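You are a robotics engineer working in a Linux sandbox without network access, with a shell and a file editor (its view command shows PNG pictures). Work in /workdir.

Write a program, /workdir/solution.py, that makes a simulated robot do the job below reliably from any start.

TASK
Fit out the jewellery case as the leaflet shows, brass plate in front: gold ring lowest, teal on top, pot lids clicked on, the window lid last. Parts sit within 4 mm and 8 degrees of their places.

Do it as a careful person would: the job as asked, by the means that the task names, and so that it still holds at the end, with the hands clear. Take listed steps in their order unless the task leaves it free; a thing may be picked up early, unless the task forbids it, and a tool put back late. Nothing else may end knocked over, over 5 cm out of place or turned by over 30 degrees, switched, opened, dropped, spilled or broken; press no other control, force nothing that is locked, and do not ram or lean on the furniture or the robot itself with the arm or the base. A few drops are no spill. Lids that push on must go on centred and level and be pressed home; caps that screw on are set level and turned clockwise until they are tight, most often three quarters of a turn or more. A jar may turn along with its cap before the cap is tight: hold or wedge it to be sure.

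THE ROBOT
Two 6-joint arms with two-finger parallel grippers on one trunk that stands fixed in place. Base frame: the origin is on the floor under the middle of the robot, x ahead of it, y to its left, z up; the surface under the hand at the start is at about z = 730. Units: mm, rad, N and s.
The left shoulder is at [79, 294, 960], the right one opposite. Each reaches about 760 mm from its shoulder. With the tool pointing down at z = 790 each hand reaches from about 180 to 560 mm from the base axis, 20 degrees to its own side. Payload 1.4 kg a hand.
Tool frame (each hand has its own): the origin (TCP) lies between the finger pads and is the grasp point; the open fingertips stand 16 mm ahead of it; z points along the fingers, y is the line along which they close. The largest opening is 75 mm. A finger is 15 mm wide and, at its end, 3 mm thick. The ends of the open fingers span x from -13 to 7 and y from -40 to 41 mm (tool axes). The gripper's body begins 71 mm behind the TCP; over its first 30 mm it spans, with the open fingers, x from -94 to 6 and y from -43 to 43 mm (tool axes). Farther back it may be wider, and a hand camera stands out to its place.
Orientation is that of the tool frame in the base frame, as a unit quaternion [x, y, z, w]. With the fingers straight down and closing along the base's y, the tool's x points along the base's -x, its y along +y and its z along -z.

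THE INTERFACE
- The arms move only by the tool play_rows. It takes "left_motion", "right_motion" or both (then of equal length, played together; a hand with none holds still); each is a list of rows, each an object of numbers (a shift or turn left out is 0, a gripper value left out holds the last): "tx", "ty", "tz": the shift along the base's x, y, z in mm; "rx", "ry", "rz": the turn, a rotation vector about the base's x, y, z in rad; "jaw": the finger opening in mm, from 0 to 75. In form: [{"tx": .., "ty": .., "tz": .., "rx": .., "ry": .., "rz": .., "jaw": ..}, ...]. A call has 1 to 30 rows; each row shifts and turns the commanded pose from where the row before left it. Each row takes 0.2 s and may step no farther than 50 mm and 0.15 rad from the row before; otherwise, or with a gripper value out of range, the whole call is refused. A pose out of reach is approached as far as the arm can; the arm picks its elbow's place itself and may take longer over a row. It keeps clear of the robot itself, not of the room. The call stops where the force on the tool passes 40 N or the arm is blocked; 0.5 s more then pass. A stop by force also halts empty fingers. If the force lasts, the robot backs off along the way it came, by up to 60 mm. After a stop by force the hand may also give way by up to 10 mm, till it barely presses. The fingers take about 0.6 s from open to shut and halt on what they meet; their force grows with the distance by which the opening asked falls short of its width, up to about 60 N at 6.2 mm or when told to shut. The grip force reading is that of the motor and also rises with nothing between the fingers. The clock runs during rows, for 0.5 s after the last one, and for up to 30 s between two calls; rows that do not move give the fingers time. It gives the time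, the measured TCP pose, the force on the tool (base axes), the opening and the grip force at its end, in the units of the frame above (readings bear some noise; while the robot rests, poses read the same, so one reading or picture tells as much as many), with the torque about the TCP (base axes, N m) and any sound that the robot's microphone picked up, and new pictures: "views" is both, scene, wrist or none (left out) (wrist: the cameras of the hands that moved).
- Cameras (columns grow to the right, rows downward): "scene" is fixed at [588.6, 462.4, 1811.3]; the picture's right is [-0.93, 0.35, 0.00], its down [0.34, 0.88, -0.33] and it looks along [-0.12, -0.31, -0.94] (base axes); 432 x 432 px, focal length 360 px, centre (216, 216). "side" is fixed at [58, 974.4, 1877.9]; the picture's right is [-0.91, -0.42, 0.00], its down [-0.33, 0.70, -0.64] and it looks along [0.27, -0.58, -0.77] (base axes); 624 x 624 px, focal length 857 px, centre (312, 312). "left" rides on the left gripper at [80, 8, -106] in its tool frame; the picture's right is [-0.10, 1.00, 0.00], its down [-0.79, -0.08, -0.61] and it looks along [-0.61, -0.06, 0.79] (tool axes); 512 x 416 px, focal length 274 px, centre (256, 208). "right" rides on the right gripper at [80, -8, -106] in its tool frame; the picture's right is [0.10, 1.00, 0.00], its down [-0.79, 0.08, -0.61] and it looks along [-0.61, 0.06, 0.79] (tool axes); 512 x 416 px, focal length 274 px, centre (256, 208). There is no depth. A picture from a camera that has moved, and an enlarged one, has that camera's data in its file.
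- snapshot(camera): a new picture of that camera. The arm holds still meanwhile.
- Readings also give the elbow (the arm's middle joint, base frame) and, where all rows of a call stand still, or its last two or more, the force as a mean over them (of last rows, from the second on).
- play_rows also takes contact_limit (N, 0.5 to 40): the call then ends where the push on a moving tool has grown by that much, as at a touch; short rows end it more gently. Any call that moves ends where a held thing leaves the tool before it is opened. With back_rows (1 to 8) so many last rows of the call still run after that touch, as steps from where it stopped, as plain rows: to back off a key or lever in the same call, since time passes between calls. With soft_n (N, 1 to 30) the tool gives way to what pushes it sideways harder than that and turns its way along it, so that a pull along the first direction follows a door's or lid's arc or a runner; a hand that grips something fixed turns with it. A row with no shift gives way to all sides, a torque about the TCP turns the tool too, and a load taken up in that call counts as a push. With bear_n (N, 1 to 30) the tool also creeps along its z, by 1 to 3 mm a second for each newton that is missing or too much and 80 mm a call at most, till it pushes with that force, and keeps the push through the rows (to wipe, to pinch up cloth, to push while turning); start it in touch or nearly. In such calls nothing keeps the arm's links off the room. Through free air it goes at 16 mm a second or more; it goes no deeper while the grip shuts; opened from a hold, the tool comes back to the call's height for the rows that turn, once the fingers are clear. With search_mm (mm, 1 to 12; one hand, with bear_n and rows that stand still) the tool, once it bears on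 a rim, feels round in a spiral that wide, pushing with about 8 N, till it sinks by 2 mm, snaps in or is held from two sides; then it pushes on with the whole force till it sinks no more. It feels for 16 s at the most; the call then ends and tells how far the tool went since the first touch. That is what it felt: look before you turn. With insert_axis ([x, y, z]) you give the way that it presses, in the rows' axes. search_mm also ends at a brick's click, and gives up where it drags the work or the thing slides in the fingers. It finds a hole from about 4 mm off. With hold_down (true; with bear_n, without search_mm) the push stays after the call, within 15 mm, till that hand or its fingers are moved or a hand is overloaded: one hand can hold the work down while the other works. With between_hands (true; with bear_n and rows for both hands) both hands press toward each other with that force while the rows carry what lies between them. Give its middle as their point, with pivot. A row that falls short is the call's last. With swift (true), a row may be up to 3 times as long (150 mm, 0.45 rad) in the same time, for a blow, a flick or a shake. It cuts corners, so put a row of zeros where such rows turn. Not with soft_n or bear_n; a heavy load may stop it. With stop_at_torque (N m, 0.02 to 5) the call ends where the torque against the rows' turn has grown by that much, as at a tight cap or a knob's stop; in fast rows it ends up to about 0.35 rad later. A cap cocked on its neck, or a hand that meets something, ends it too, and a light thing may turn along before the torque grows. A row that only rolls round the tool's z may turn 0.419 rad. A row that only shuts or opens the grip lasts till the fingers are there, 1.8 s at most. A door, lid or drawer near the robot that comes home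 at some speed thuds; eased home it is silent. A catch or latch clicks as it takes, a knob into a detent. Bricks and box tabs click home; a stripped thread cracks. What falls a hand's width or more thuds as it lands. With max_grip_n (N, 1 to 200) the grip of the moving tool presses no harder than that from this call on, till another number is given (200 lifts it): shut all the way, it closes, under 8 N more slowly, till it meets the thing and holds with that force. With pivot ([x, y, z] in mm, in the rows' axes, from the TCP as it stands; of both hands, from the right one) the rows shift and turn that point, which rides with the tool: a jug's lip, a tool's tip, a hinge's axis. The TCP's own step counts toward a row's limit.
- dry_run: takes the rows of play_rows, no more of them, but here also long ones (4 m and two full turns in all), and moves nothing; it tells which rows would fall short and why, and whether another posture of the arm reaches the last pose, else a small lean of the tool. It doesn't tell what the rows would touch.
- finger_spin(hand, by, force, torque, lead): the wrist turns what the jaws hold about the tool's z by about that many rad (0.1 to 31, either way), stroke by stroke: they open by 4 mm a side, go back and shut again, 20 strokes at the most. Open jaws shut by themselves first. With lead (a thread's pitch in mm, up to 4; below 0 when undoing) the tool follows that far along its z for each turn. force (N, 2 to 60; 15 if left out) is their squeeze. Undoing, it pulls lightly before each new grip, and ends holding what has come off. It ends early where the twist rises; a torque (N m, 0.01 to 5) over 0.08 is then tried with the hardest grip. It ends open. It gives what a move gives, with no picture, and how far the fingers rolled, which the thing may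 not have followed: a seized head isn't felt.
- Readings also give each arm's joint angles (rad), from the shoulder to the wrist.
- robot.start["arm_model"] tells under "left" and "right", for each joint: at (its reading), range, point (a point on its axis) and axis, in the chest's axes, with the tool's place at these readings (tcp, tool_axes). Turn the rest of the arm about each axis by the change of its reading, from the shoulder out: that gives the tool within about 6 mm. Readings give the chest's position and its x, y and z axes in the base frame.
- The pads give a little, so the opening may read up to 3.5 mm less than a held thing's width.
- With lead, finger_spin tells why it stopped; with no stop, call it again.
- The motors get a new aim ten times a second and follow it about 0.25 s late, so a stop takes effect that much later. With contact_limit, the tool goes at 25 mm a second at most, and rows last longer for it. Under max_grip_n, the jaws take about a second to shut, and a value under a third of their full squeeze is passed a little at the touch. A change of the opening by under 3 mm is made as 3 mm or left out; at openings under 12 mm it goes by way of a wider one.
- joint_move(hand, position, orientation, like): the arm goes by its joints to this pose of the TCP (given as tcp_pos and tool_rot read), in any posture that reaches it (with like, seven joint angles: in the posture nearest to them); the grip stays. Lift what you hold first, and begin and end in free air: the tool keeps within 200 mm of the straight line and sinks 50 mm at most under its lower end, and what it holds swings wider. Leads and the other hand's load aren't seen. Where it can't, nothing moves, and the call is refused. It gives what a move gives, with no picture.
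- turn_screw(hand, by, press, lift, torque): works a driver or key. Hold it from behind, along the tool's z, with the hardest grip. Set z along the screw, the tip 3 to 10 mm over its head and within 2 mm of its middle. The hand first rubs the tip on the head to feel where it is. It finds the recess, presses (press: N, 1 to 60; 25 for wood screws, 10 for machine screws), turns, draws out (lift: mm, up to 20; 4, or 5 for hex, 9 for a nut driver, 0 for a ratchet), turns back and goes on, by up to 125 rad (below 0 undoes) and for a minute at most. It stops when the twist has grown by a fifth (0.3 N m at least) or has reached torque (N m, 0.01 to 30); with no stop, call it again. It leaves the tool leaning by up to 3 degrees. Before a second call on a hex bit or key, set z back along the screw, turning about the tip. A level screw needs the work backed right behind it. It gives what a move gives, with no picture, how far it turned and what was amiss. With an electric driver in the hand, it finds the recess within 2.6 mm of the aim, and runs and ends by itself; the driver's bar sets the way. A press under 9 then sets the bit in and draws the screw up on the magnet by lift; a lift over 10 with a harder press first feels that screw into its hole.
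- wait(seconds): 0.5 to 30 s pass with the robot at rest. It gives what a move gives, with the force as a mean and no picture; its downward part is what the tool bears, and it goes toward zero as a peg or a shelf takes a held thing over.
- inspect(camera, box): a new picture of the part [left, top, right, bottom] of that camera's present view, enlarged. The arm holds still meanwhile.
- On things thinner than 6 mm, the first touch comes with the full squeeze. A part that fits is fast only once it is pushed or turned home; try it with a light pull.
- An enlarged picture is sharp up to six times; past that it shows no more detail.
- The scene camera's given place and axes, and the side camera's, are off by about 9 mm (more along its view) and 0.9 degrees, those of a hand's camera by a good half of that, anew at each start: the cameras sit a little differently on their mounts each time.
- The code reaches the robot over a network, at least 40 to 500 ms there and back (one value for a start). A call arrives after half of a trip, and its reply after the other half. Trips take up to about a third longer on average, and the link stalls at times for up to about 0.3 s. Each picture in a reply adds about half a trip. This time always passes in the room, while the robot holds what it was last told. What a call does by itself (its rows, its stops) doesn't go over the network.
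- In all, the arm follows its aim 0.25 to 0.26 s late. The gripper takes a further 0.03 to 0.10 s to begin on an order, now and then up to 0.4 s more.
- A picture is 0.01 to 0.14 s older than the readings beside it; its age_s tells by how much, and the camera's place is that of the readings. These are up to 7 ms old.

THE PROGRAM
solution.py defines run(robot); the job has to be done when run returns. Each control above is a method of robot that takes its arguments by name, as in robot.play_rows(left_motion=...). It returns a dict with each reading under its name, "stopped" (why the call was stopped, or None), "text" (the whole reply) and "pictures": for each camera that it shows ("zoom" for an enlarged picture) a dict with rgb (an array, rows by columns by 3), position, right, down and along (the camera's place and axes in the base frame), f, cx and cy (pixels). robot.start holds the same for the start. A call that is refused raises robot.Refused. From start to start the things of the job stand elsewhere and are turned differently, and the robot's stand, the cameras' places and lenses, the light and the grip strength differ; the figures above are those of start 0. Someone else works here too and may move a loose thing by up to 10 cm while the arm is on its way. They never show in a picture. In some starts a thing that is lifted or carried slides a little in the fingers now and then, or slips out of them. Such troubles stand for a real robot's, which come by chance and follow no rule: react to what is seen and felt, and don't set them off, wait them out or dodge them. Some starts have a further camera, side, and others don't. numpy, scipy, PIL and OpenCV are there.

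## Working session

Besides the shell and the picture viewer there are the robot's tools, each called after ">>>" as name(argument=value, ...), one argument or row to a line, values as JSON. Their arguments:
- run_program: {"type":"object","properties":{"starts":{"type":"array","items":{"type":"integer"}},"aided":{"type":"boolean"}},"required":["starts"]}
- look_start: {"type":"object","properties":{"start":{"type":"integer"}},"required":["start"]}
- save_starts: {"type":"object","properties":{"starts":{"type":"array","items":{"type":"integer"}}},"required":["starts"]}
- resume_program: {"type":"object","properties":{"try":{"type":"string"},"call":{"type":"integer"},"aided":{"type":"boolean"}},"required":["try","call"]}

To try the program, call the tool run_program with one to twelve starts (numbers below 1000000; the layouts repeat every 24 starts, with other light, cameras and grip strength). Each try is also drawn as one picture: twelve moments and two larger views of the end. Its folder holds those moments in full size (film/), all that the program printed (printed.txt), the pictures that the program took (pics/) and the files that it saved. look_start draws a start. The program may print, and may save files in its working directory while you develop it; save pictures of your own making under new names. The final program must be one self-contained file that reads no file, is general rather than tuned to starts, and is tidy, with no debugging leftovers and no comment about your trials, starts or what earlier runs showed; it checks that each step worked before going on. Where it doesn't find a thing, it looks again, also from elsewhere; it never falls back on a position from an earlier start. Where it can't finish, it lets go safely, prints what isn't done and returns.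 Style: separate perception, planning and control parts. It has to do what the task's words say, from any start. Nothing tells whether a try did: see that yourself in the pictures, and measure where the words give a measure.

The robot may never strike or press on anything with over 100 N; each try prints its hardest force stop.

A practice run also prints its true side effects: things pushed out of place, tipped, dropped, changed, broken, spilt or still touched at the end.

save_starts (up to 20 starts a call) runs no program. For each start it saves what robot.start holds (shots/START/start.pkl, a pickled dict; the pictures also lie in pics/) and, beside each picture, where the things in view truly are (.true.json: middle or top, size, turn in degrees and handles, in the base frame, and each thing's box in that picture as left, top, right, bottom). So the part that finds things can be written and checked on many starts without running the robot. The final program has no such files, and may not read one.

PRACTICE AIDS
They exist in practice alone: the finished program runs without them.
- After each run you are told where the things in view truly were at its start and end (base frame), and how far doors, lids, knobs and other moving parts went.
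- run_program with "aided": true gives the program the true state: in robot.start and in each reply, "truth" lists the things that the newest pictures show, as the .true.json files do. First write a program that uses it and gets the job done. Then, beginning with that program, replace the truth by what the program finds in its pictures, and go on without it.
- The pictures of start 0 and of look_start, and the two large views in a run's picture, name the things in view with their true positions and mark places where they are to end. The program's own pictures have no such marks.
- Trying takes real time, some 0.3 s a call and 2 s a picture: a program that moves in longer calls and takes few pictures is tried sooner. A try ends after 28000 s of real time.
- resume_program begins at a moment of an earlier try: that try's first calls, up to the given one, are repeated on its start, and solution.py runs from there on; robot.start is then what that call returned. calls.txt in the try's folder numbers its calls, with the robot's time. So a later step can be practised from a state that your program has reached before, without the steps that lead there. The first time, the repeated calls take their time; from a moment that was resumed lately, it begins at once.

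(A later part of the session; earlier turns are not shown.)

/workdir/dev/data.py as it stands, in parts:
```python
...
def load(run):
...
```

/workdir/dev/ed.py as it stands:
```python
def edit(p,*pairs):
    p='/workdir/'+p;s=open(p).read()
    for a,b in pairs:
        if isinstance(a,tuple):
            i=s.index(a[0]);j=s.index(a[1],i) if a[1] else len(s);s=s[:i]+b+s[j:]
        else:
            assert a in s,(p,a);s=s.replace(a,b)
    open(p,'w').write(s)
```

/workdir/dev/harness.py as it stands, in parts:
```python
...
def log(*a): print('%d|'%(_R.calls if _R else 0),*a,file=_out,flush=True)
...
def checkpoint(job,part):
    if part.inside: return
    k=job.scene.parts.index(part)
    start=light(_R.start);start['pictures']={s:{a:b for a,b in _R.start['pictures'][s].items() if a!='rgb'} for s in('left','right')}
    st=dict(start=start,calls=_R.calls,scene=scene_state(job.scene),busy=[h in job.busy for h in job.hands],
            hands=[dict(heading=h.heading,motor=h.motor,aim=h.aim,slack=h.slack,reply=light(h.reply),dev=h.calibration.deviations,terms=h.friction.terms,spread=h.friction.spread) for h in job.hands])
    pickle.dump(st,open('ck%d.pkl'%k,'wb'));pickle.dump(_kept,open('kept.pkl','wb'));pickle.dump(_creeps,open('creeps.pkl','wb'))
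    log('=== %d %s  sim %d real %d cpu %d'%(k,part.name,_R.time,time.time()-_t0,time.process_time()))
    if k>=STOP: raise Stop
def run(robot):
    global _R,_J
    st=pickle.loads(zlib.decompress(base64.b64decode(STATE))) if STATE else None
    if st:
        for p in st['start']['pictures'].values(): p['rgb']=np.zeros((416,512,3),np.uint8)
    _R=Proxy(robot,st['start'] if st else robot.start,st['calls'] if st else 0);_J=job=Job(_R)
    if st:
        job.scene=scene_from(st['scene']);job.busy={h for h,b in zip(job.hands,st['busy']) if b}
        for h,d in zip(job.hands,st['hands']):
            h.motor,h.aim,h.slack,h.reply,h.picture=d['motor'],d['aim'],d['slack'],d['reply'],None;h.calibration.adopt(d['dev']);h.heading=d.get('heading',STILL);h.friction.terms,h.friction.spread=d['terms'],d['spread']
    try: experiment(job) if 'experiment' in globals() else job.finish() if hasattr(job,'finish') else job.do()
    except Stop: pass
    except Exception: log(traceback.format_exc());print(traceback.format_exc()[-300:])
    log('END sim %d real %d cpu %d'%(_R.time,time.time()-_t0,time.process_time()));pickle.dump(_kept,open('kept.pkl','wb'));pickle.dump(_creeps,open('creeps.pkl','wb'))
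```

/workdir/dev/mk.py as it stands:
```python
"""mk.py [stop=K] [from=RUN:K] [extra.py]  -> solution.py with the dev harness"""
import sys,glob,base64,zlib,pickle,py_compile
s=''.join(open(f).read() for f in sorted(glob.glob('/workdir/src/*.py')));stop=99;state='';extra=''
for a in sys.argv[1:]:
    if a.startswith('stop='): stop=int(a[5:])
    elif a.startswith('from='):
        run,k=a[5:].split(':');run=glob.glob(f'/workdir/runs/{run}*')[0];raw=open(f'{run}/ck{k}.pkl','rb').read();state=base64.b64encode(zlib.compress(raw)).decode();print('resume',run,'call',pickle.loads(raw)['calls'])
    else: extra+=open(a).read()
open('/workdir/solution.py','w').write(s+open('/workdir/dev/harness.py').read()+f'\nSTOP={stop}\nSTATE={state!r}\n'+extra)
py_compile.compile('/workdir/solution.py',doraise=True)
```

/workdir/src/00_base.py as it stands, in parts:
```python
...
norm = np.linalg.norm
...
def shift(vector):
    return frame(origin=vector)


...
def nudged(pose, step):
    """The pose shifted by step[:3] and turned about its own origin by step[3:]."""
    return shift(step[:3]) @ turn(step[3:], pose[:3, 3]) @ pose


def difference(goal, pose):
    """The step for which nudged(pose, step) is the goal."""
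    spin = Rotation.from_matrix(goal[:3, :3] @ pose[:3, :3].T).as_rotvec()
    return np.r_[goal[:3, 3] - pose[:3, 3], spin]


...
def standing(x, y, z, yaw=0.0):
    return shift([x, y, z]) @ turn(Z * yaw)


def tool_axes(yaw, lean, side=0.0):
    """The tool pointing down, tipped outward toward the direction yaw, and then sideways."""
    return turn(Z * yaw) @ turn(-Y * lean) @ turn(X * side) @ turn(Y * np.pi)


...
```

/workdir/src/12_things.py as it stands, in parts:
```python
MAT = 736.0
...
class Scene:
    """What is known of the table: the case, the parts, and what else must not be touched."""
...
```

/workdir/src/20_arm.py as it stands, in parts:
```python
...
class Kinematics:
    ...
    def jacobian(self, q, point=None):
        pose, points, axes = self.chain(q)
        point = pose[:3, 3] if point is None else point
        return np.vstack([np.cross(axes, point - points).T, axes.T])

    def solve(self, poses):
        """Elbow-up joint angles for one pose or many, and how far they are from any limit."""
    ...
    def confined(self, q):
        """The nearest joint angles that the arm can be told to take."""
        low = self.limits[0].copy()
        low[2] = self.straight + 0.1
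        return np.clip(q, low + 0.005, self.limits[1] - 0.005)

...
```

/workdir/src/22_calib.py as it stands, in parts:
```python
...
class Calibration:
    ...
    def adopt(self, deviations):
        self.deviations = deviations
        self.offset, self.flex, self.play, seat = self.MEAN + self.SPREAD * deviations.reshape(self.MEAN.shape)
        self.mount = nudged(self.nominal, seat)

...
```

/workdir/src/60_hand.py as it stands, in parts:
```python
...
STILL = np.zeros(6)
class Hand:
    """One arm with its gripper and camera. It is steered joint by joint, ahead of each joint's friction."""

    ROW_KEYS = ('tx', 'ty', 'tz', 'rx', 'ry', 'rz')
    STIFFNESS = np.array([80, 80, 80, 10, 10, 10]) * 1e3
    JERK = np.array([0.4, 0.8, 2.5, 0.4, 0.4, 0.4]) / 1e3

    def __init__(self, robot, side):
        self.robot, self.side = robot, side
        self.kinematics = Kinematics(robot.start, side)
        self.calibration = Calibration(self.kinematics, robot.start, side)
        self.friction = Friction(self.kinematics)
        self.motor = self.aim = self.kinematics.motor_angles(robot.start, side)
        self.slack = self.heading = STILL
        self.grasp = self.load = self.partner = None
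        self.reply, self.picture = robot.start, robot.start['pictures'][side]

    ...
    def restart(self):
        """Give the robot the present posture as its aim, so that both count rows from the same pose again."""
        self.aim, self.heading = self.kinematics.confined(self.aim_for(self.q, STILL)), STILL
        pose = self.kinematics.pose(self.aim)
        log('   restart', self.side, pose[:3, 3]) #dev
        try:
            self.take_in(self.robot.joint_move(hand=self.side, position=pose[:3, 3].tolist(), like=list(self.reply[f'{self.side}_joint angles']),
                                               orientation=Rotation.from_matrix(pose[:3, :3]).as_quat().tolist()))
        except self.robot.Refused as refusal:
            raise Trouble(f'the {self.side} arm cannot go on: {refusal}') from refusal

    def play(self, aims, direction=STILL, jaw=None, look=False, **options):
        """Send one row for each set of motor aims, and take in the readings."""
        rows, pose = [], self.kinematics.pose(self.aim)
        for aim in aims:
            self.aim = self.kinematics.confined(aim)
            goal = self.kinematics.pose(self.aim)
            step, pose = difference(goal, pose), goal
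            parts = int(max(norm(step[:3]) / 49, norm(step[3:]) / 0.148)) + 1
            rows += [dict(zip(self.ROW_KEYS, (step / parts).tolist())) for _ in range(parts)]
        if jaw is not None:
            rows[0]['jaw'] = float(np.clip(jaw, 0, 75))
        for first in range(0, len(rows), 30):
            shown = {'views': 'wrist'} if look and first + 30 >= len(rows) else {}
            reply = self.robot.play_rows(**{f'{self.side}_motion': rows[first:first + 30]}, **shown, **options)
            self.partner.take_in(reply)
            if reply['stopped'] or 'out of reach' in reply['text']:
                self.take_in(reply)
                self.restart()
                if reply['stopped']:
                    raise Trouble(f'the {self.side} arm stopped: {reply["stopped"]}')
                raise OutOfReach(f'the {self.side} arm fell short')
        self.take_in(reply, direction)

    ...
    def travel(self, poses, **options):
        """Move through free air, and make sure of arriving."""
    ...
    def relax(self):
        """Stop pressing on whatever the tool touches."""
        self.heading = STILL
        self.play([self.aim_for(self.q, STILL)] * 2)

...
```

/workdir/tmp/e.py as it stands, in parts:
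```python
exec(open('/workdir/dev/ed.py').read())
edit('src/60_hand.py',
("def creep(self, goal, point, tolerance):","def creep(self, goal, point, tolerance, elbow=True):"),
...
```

```bash
cd /workdir; cut -c1-250 runs/029_start1/out.txt
```

```text
5| start offset [ 0.5  4.9  3.3 -0.7 -0.4 -0.1] cart [-0.9  0.5 -2.6  2.3  7.2  0.6]
11| ty 0.04 offset [-9.8  8.0 -2.9  1.1 -1.7 -8.1] cart [-0.9 -3.8 -2.2  1.8  5.9 -1.5]
17| ty 0.14 offset [-7.3  6.5 -0.9  0.6 -1.6 -9.7] cart [-1.0 -2.8 -2.2  1.4  6.0  2.6]
23| ty 0.27 offset [ 6.3  5.9  2.0  2.3  0.5  4.1] cart [-0.7  2.8 -2.7  2.9  9.8  2.1]
29| rz 0.0004 offset [ 0.9  3.3  5.2 -2.7  1.7  3.7] cart [-0.9  0.5 -2.5  0.6  5.9 -3.0]
35| rz 4e-05 offset [-1.4  2.8  4.7 -1.1 -1.3  2.4] cart [-1.2  0.1 -2.2  3.3  5.7 -3.5]
40| roll 2x10 offset [ 2.1 -3.0 14.1 -1.1  0.5  1.1] cart [-3.3  1.7 -2.4  2.3  9.7  0.9]
63| roll 20x1 offset [ 5.5 -0.4 10.8  1.1  3.6  4.7] cart [-2.8  2.5 -2.5  0.4 11.7  0.2]
64| [ 146.6  461.4    1.3   19.0   -5.7 -108.2]
64| [-288.3 -924.3   -1.7  -38.0   11.4  216.4]
64| [ 141.6  462.9    0.4   19.0   -5.7 -108.2]
64| END sim 191 real 175 cpu 1
```

```bash
cd /workdir; cat > tmp/ed1.py <<'E'
exec(open('/workdir/dev/ed.py').read())
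edit('src/60_hand.py',
("""        self.slack = self.heading = STILL
        self.grasp""","""        self.command = self.kinematics.pose(self.aim)
        self.slack = self.heading = STILL
        self.grasp"""),
("""        pose = self.kinematics.pose(self.aim)
        log('   restart'""","""        self.command = pose = self.kinematics.pose(self.aim)
        log('   restart'"""),
("""        rows, pose = [], self.kinematics.pose(self.aim)
        for aim in aims:
            self.aim = self.kinematics.confined(aim)
            goal = self.kinematics.pose(self.aim)
            step, pose = difference(goal, pose), goal
            parts = int(max(norm(step[:3]) / 49, norm(step[3:]) / 0.148)) + 1
            rows += [dict(zip(self.ROW_KEYS, (step / parts).tolist())) for _ in range(parts)]
""","""        rows = []
        for aim in aims:
            self.aim = self.kinematics.confined(aim)
            step = difference(self.kinematics.pose(self.aim), self.command)
            parts = int(max(norm(step[:3]) / 49, norm(step[3:]) / 0.148)) + 1
            step = np.round(step / parts * self.ROW_GRAIN) / self.ROW_GRAIN
            rows += [dict(zip(self.ROW_KEYS, step.tolist())) for _ in range(parts)]
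            self.command = nudged(self.command, step * parts)
"""),
("""    STIFFNESS =""","""    ROW_GRAIN = np.repeat([10, 10000], 3)
    STIFFNESS ="""))
edit('dev/harness.py',("h.calibration.adopt(d['dev'])","h.command=d.get('command',h.kinematics.pose(d['aim']));h.calibration.adopt(d['dev'])"),("dict(heading=h.heading,","dict(command=h.command,heading=h.heading,"))
E
python3 tmp/ed1.py
cat > exp/e16.py <<'E'

def experiment(job):
    job.scene=Scene(standing(600,130,MAT));h=job.hands[0];E=np.eye(6);rng=np.random.default_rng(0);rec=[]
    job.travel(h,shift([480,120,880])@tool_axes(-0.3,0.15));h.relax()
    F=np.array([7,32,13,15,18,15])*1e-3;SAG=np.array([0,-4,-2,0,0,0])*1e-3
    def go(tag,aims,target):
        m0=h.motor.copy();h.play(aims);rec.append((tag,m0,target,h.motor.copy(),np.array(aims)))
    # swings of the wrist joints
    for tag,stroke,hold in(('swing12',.012,2),('swing20',.02,2)):
        for i in range(16):
            U=np.array([0,0,0,1,1,1.]);d=U*np.where(i%2,1,-1)*np.array([1,1,1,1,(-1)**(i//2),1]);m=h.motor;t=m+U*rng.uniform(-.004,.004,6)
            go(tag,[t+SAG-d*(stroke+F)]*2+[t+SAG+d*F]*(hold+1)+[t+SAG],t)
    # fresh hops of single joints from rest
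    for j,size in((1,.008),(1,.014),(2,.012),(0,.006),(3,.012),(4,.012)):
        for i in range(10):
            d=E[j]*(1 if i%4<2 else -1);m=h.motor;t=m+d*size
            go('hop%d %g'%(j,size),[t+SAG+d*F]*3+[t+SAG],t)
    # steps down with three joints
    for i in range(12):
        s=np.linalg.solve(h.kinematics.jacobian(h.q),np.r_[0,0,-6 if i%6<3 else 6,0,0,0]);d=np.sign(s)*(np.abs(s)>1e-3);m=h.motor;t=m+s
        go('three',[m+SAG+d*F*.7]+[t+SAG+d*F]*3+[t+SAG],t)
    pickle.dump(rec,open('rec.pkl','wb'))
E
python3 dev/mk.py exp/e16.py
cat > tmp/c4.py <<'E'
import pickle,glob,sys,numpy as np,itertools
np.set_printoptions(linewidth=200,formatter={'float':lambda x:'%5.1f'%x})
for f in sorted(glob.glob('runs/%s*/rec.pkl'%sys.argv[1])):
    print(f)
    for tag,g in itertools.groupby(pickle.load(open(f,'rb')),lambda r:r[0]):
        g=list(g);e=np.array([r[3]-r[2] for r in g])*1e3;d=np.sign(np.array([r[4][-2]-r[4][-1] for r in g]).round(6))
        sd=np.zeros(6);mean=np.zeros((2,6))
        for j in range(6):
            res=[]
            for s in np.unique(d[:,j]):
                k=d[:,j]==s;res+=list(e[k,j]-e[k,j].mean());mean[int(s<0),j]=e[k,j].mean()
            sd[j]=np.std(res,ddof=len(np.unique(d[:,j])))
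        print('%-11s sd'%tag,sd,'mean+',mean[0],'mean-',mean[1])
E
```

```text
(no output)
```

>>> run_program(
  starts=[1,2],
)

```text
start 1: the program ran to its end; ended at 187 s after 107 calls; force stops 0; side effects: none; picture: runs/030_start1/film.png
truly, at the start (base frame, mm): walnut jewellery case middle [544.0, 30.0, 764.0], turned -90.0 degrees; long divider middle [435.0, 310.0, 758.0], turned -90.0 degrees; short divider middle [395.0, 310.0, 758.0], turned -90.0 degrees; short divider middle [355.0, 310.0, 758.0], turned -90.0 degrees; pink ring roll middle [609.0, -271.0, 754.0], turned 162.0 degrees; pink ring roll middle [609.0, -130.0, 754.0], turned -107.0 degrees; pink ring roll middle [693.0, -338.0, 751.0], turned 89.0 degrees; blue watch pillow middle [535.0, -424.0, 754.0], turned -108.0 degrees; black ring post middle [332.0, 129.0, 758.0], turned -153.0 degrees; gold band ring middle [372.0, 10.0, 740.0], turned -92.0 degrees; silver band ring middle [374.0, -87.0, 740.0], turned 35.0 degrees; teal band ring middle [388.0, 59.0, 740.0], turned 100.0 degrees; white earring pot middle [500.0, -245.0, 752.0], turned -90.0 degrees; red earring pot middle [500.0, -330.0, 752.0], turned -90.0 degrees; green earring pot middle [500.0, -160.0, 752.0], turned -90.0 degrees; window lid middle [570.0, 310.0, 755.0], turned -90.0 degrees
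truly, at the end (base frame, mm): walnut jewellery case middle [544.0, 30.0, 764.0], turned -90.0 degrees; long divider middle [435.0, 310.0, 758.0], turned -90.0 degrees; short divider middle [395.0, 310.0, 758.0], turned -90.0 degrees; short divider middle [355.0, 310.0, 758.0], turned -90.0 degrees; pink ring roll middle [609.0, -271.0, 754.0], turned 162.0 degrees; pink ring roll middle [609.0, -130.0, 754.0], turned -107.0 degrees; pink ring roll middle [693.0, -338.0, 751.0], turned 89.0 degrees; blue watch pillow middle [535.0, -424.0, 754.0], turned -108.0 degrees; black ring post middle [332.0, 129.0, 758.0], turned -153.0 degrees; gold band ring middle [372.0, 10.0, 740.0], turned -92.0 degrees; silver band ring middle [374.0, -87.0, 740.0], turned 35.0 degrees; teal band ring middle [388.0, 59.0, 740.0], turned 100.0 degrees; white earring pot middle [500.0, -245.0, 752.0], turned -90.0 degrees; red earring pot middle [500.0, -330.0, 752.0], turned -90.0 degrees; green earring pot middle [500.0, -160.0, 752.0], turned -90.0 degrees; window lid middle [570.0, 310.0, 755.0], turned -90.0 degrees

start 2: the program ran to its end; ended at 195 s after 107 calls; force stops 0; side effects: none; picture: runs/030_start2/film.png
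truly, at the start (base frame, mm): walnut jewellery case middle [545.0, 220.0, 764.0], turned -90.0 degrees; long divider middle [435.0, 500.0, 758.0], turned -90.0 degrees; short divider middle [395.0, 500.0, 758.0], turned -90.0 degrees; short divider middle [355.0, 500.0, 758.0], turned -90.0 degrees; pink ring roll middle [333.0, -4.0, 754.0], turned -99.0 degrees; pink ring roll middle [568.0, -24.0, 754.0], turned 34.0 degrees; pink ring roll middle [316.0, -108.0, 753.0], turned 49.0 degrees; blue watch pillow middle [656.0, -55.0, 754.0], turned 56.0 degrees; black ring post middle [337.0, 347.0, 758.0], turned 86.0 degrees; gold band ring middle [386.0, 180.0, 740.0], turned -90.0 degrees; silver band ring middle [386.0, 120.0, 740.0], turned -90.0 degrees; teal band ring middle [386.0, 240.0, 740.0], turned -90.0 degrees; white earring pot middle [501.0, -55.0, 752.0], turned -90.0 degrees; red earring pot middle [501.0, -140.0, 752.0], turned -90.0 degrees; green earring pot middle [482.0, 27.0, 752.0], turned 84.0 degrees; window lid middle [570.0, 500.0, 755.0], turned -90.0 degrees
truly, at the end (base frame, mm): walnut jewellery case middle [545.0, 220.0, 764.0], turned -90.0 degrees; long divider middle [435.0, 500.0, 758.0], turned -90.0 degrees; short divider middle [395.0, 500.0, 758.0], turned -90.0 degrees; short divider middle [355.0, 500.0, 758.0], turned -90.0 degrees; pink ring roll middle [333.0, -4.0, 754.0], turned -99.0 degrees; pink ring roll middle [568.0, -24.0, 754.0], turned 34.0 degrees; pink ring roll middle [316.0, -108.0, 753.0], turned 49.0 degrees; blue watch pillow middle [656.0, -55.0, 754.0], turned 56.0 degrees; black ring post middle [337.0, 347.0, 758.0], turned 86.0 degrees; gold band ring middle [386.0, 180.0, 740.0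], turned -90.0 degrees; silver band ring middle [386.0, 120.0, 740.0], turned -90.0 degrees; teal band ring middle [386.0, 240.0, 740.0], turned -90.0 degrees; white earring pot middle [501.0, -55.0, 752.0], turned -90.0 degrees; red earring pot middle [501.0, -140.0, 752.0], turned -90.0 degrees; green earring pot middle [482.0, 27.0, 752.0], turned 84.0 degrees; window lid middle [570.0, 500.0, 755.0], turned -90.0 degrees
```

```bash
cd /workdir; python3 tmp/c4.py 030
```

```text
runs/030_start1/rec.pkl
swing12     sd [  0.4   0.5   1.0   4.5   1.6   1.3] mean+ [  0.0  -0.1   0.2  -3.2  -2.6  -2.3] mean- [  0.0   0.0   0.0   1.1   1.2   1.1]
swing20     sd [  0.8   0.4   1.1   4.3   1.4   1.5] mean+ [ -0.2  -0.1  -0.2  -2.1  -4.8  -3.4] mean- [  0.0   0.0   0.0   4.8   2.4   1.7]
hop1 0.008  sd [  0.7   2.0   1.3   0.6   1.0   0.6] mean+ [  0.3   1.5   0.2  -0.2   0.3  -0.2] mean- [  0.0   5.9   0.0   0.0   0.0   0.0]
hop1 0.014  sd [  0.4   2.5   2.1   0.8   0.5   0.4] mean+ [ -0.2  -8.0   0.1   0.0  -0.1  -0.0] mean- [  0.0  -1.7   0.0   0.0   0.0   0.0]
hop2 0.012  sd [  0.5   0.7   4.7   1.0   0.9   0.4] mean+ [  0.0  -0.0   0.7   0.2   0.1   0.1] mean- [  0.0   0.0  -3.0   0.0   0.0   0.0]
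hop0 0.006  sd [  1.1   0.5   1.0   0.7   0.5   0.5] mean+ [ -1.6  -0.1   0.2  -0.2  -0.1  -0.0] mean- [  2.5   0.0   0.0   0.0   0.0   0.0]
hop3 0.012  sd [  0.4   0.5   0.8   2.2   0.5   0.5] mean+ [ -0.2  -0.0  -0.2  -6.0  -0.1   0.0] mean- [  0.0   0.0   0.0  -1.2   0.0   0.0]
hop4 0.012  sd [  0.6   0.4   0.5   1.0   0.6   0.4] mean+ [ -0.2  -0.1   0.1  -0.2  -5.4  -0.1] mean- [  0.0   0.0   0.0   0.0   5.0   0.0]
three       sd [  0.4   1.0   4.3   3.2   0.4   0.2] mean+ [  0.2  -2.5   2.9  -5.4   0.0   0.0] mean- [  0.0   3.6   8.8  -1.3   0.0   0.0]
runs/030_start2/rec.pkl
swing12     sd [  0.7   1.2   2.1   3.7   2.2   2.4] mean+ [  0.1  -0.0  -0.1  -2.5  -0.2  -2.1] mean- [  0.0   0.0   0.0   2.1   1.6   2.8]
swing20     sd [  0.8   1.3   2.3   4.1   1.5   1.4] mean+ [  0.1  -0.2   0.3  -6.0  -1.6  -2.5] mean- [  0.0   0.0   0.0   4.3   4.1   4.6]
hop1 0.008  sd [  1.1   3.4   2.1   1.6   0.7   0.9] mean+ [  0.0  -1.5  -0.5   0.3   0.1  -0.0] mean- [  0.0   7.0   0.0   0.0   0.0   0.0]
hop1 0.014  sd [  0.5   4.5   3.3   1.3   1.2   0.6] mean+ [ -0.1 -10.4   2.2  -0.5  -0.0  -0.0] mean- [  0.0  -2.4   0.0   0.0   0.0   0.0]
hop2 0.012  sd [  0.6   1.0   4.6   1.3   0.3   0.2] mean+ [  0.0  -0.4  -1.7  -0.3  -0.0   0.0] mean- [  0.0   0.0   7.2   0.0   0.0   0.0]
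hop0 0.006  sd [  1.1   0.9   1.1   0.4   0.3   0.9] mean+ [ -2.8  -0.1   0.1   0.0  -0.0  -0.1] mean- [  2.9   0.0   0.0   0.0   0.0   0.0]
hop3 0.012  sd [  0.6   0.9   0.9   1.4   0.5   0.6] mean+ [ -0.4  -0.1   0.0  -6.7   0.0   0.1] mean- [  0.0   0.0   0.0   1.5   0.0   0.0]
hop4 0.012  sd [  0.8   0.5   1.0   0.8   0.7   0.2] mean+ [  0.2  -0.2   0.3  -0.0  -2.1  -0.0] mean- [  0.0   0.0   0.0   0.0   4.5   0.0]
three       sd [  1.5   2.4   3.7   2.1   1.1   0.4] mean+ [  0.1  -0.1   5.2  -2.9  -0.1   0.1] mean- [  0.0   1.9   7.8  -1.3   0.0   0.0]
```

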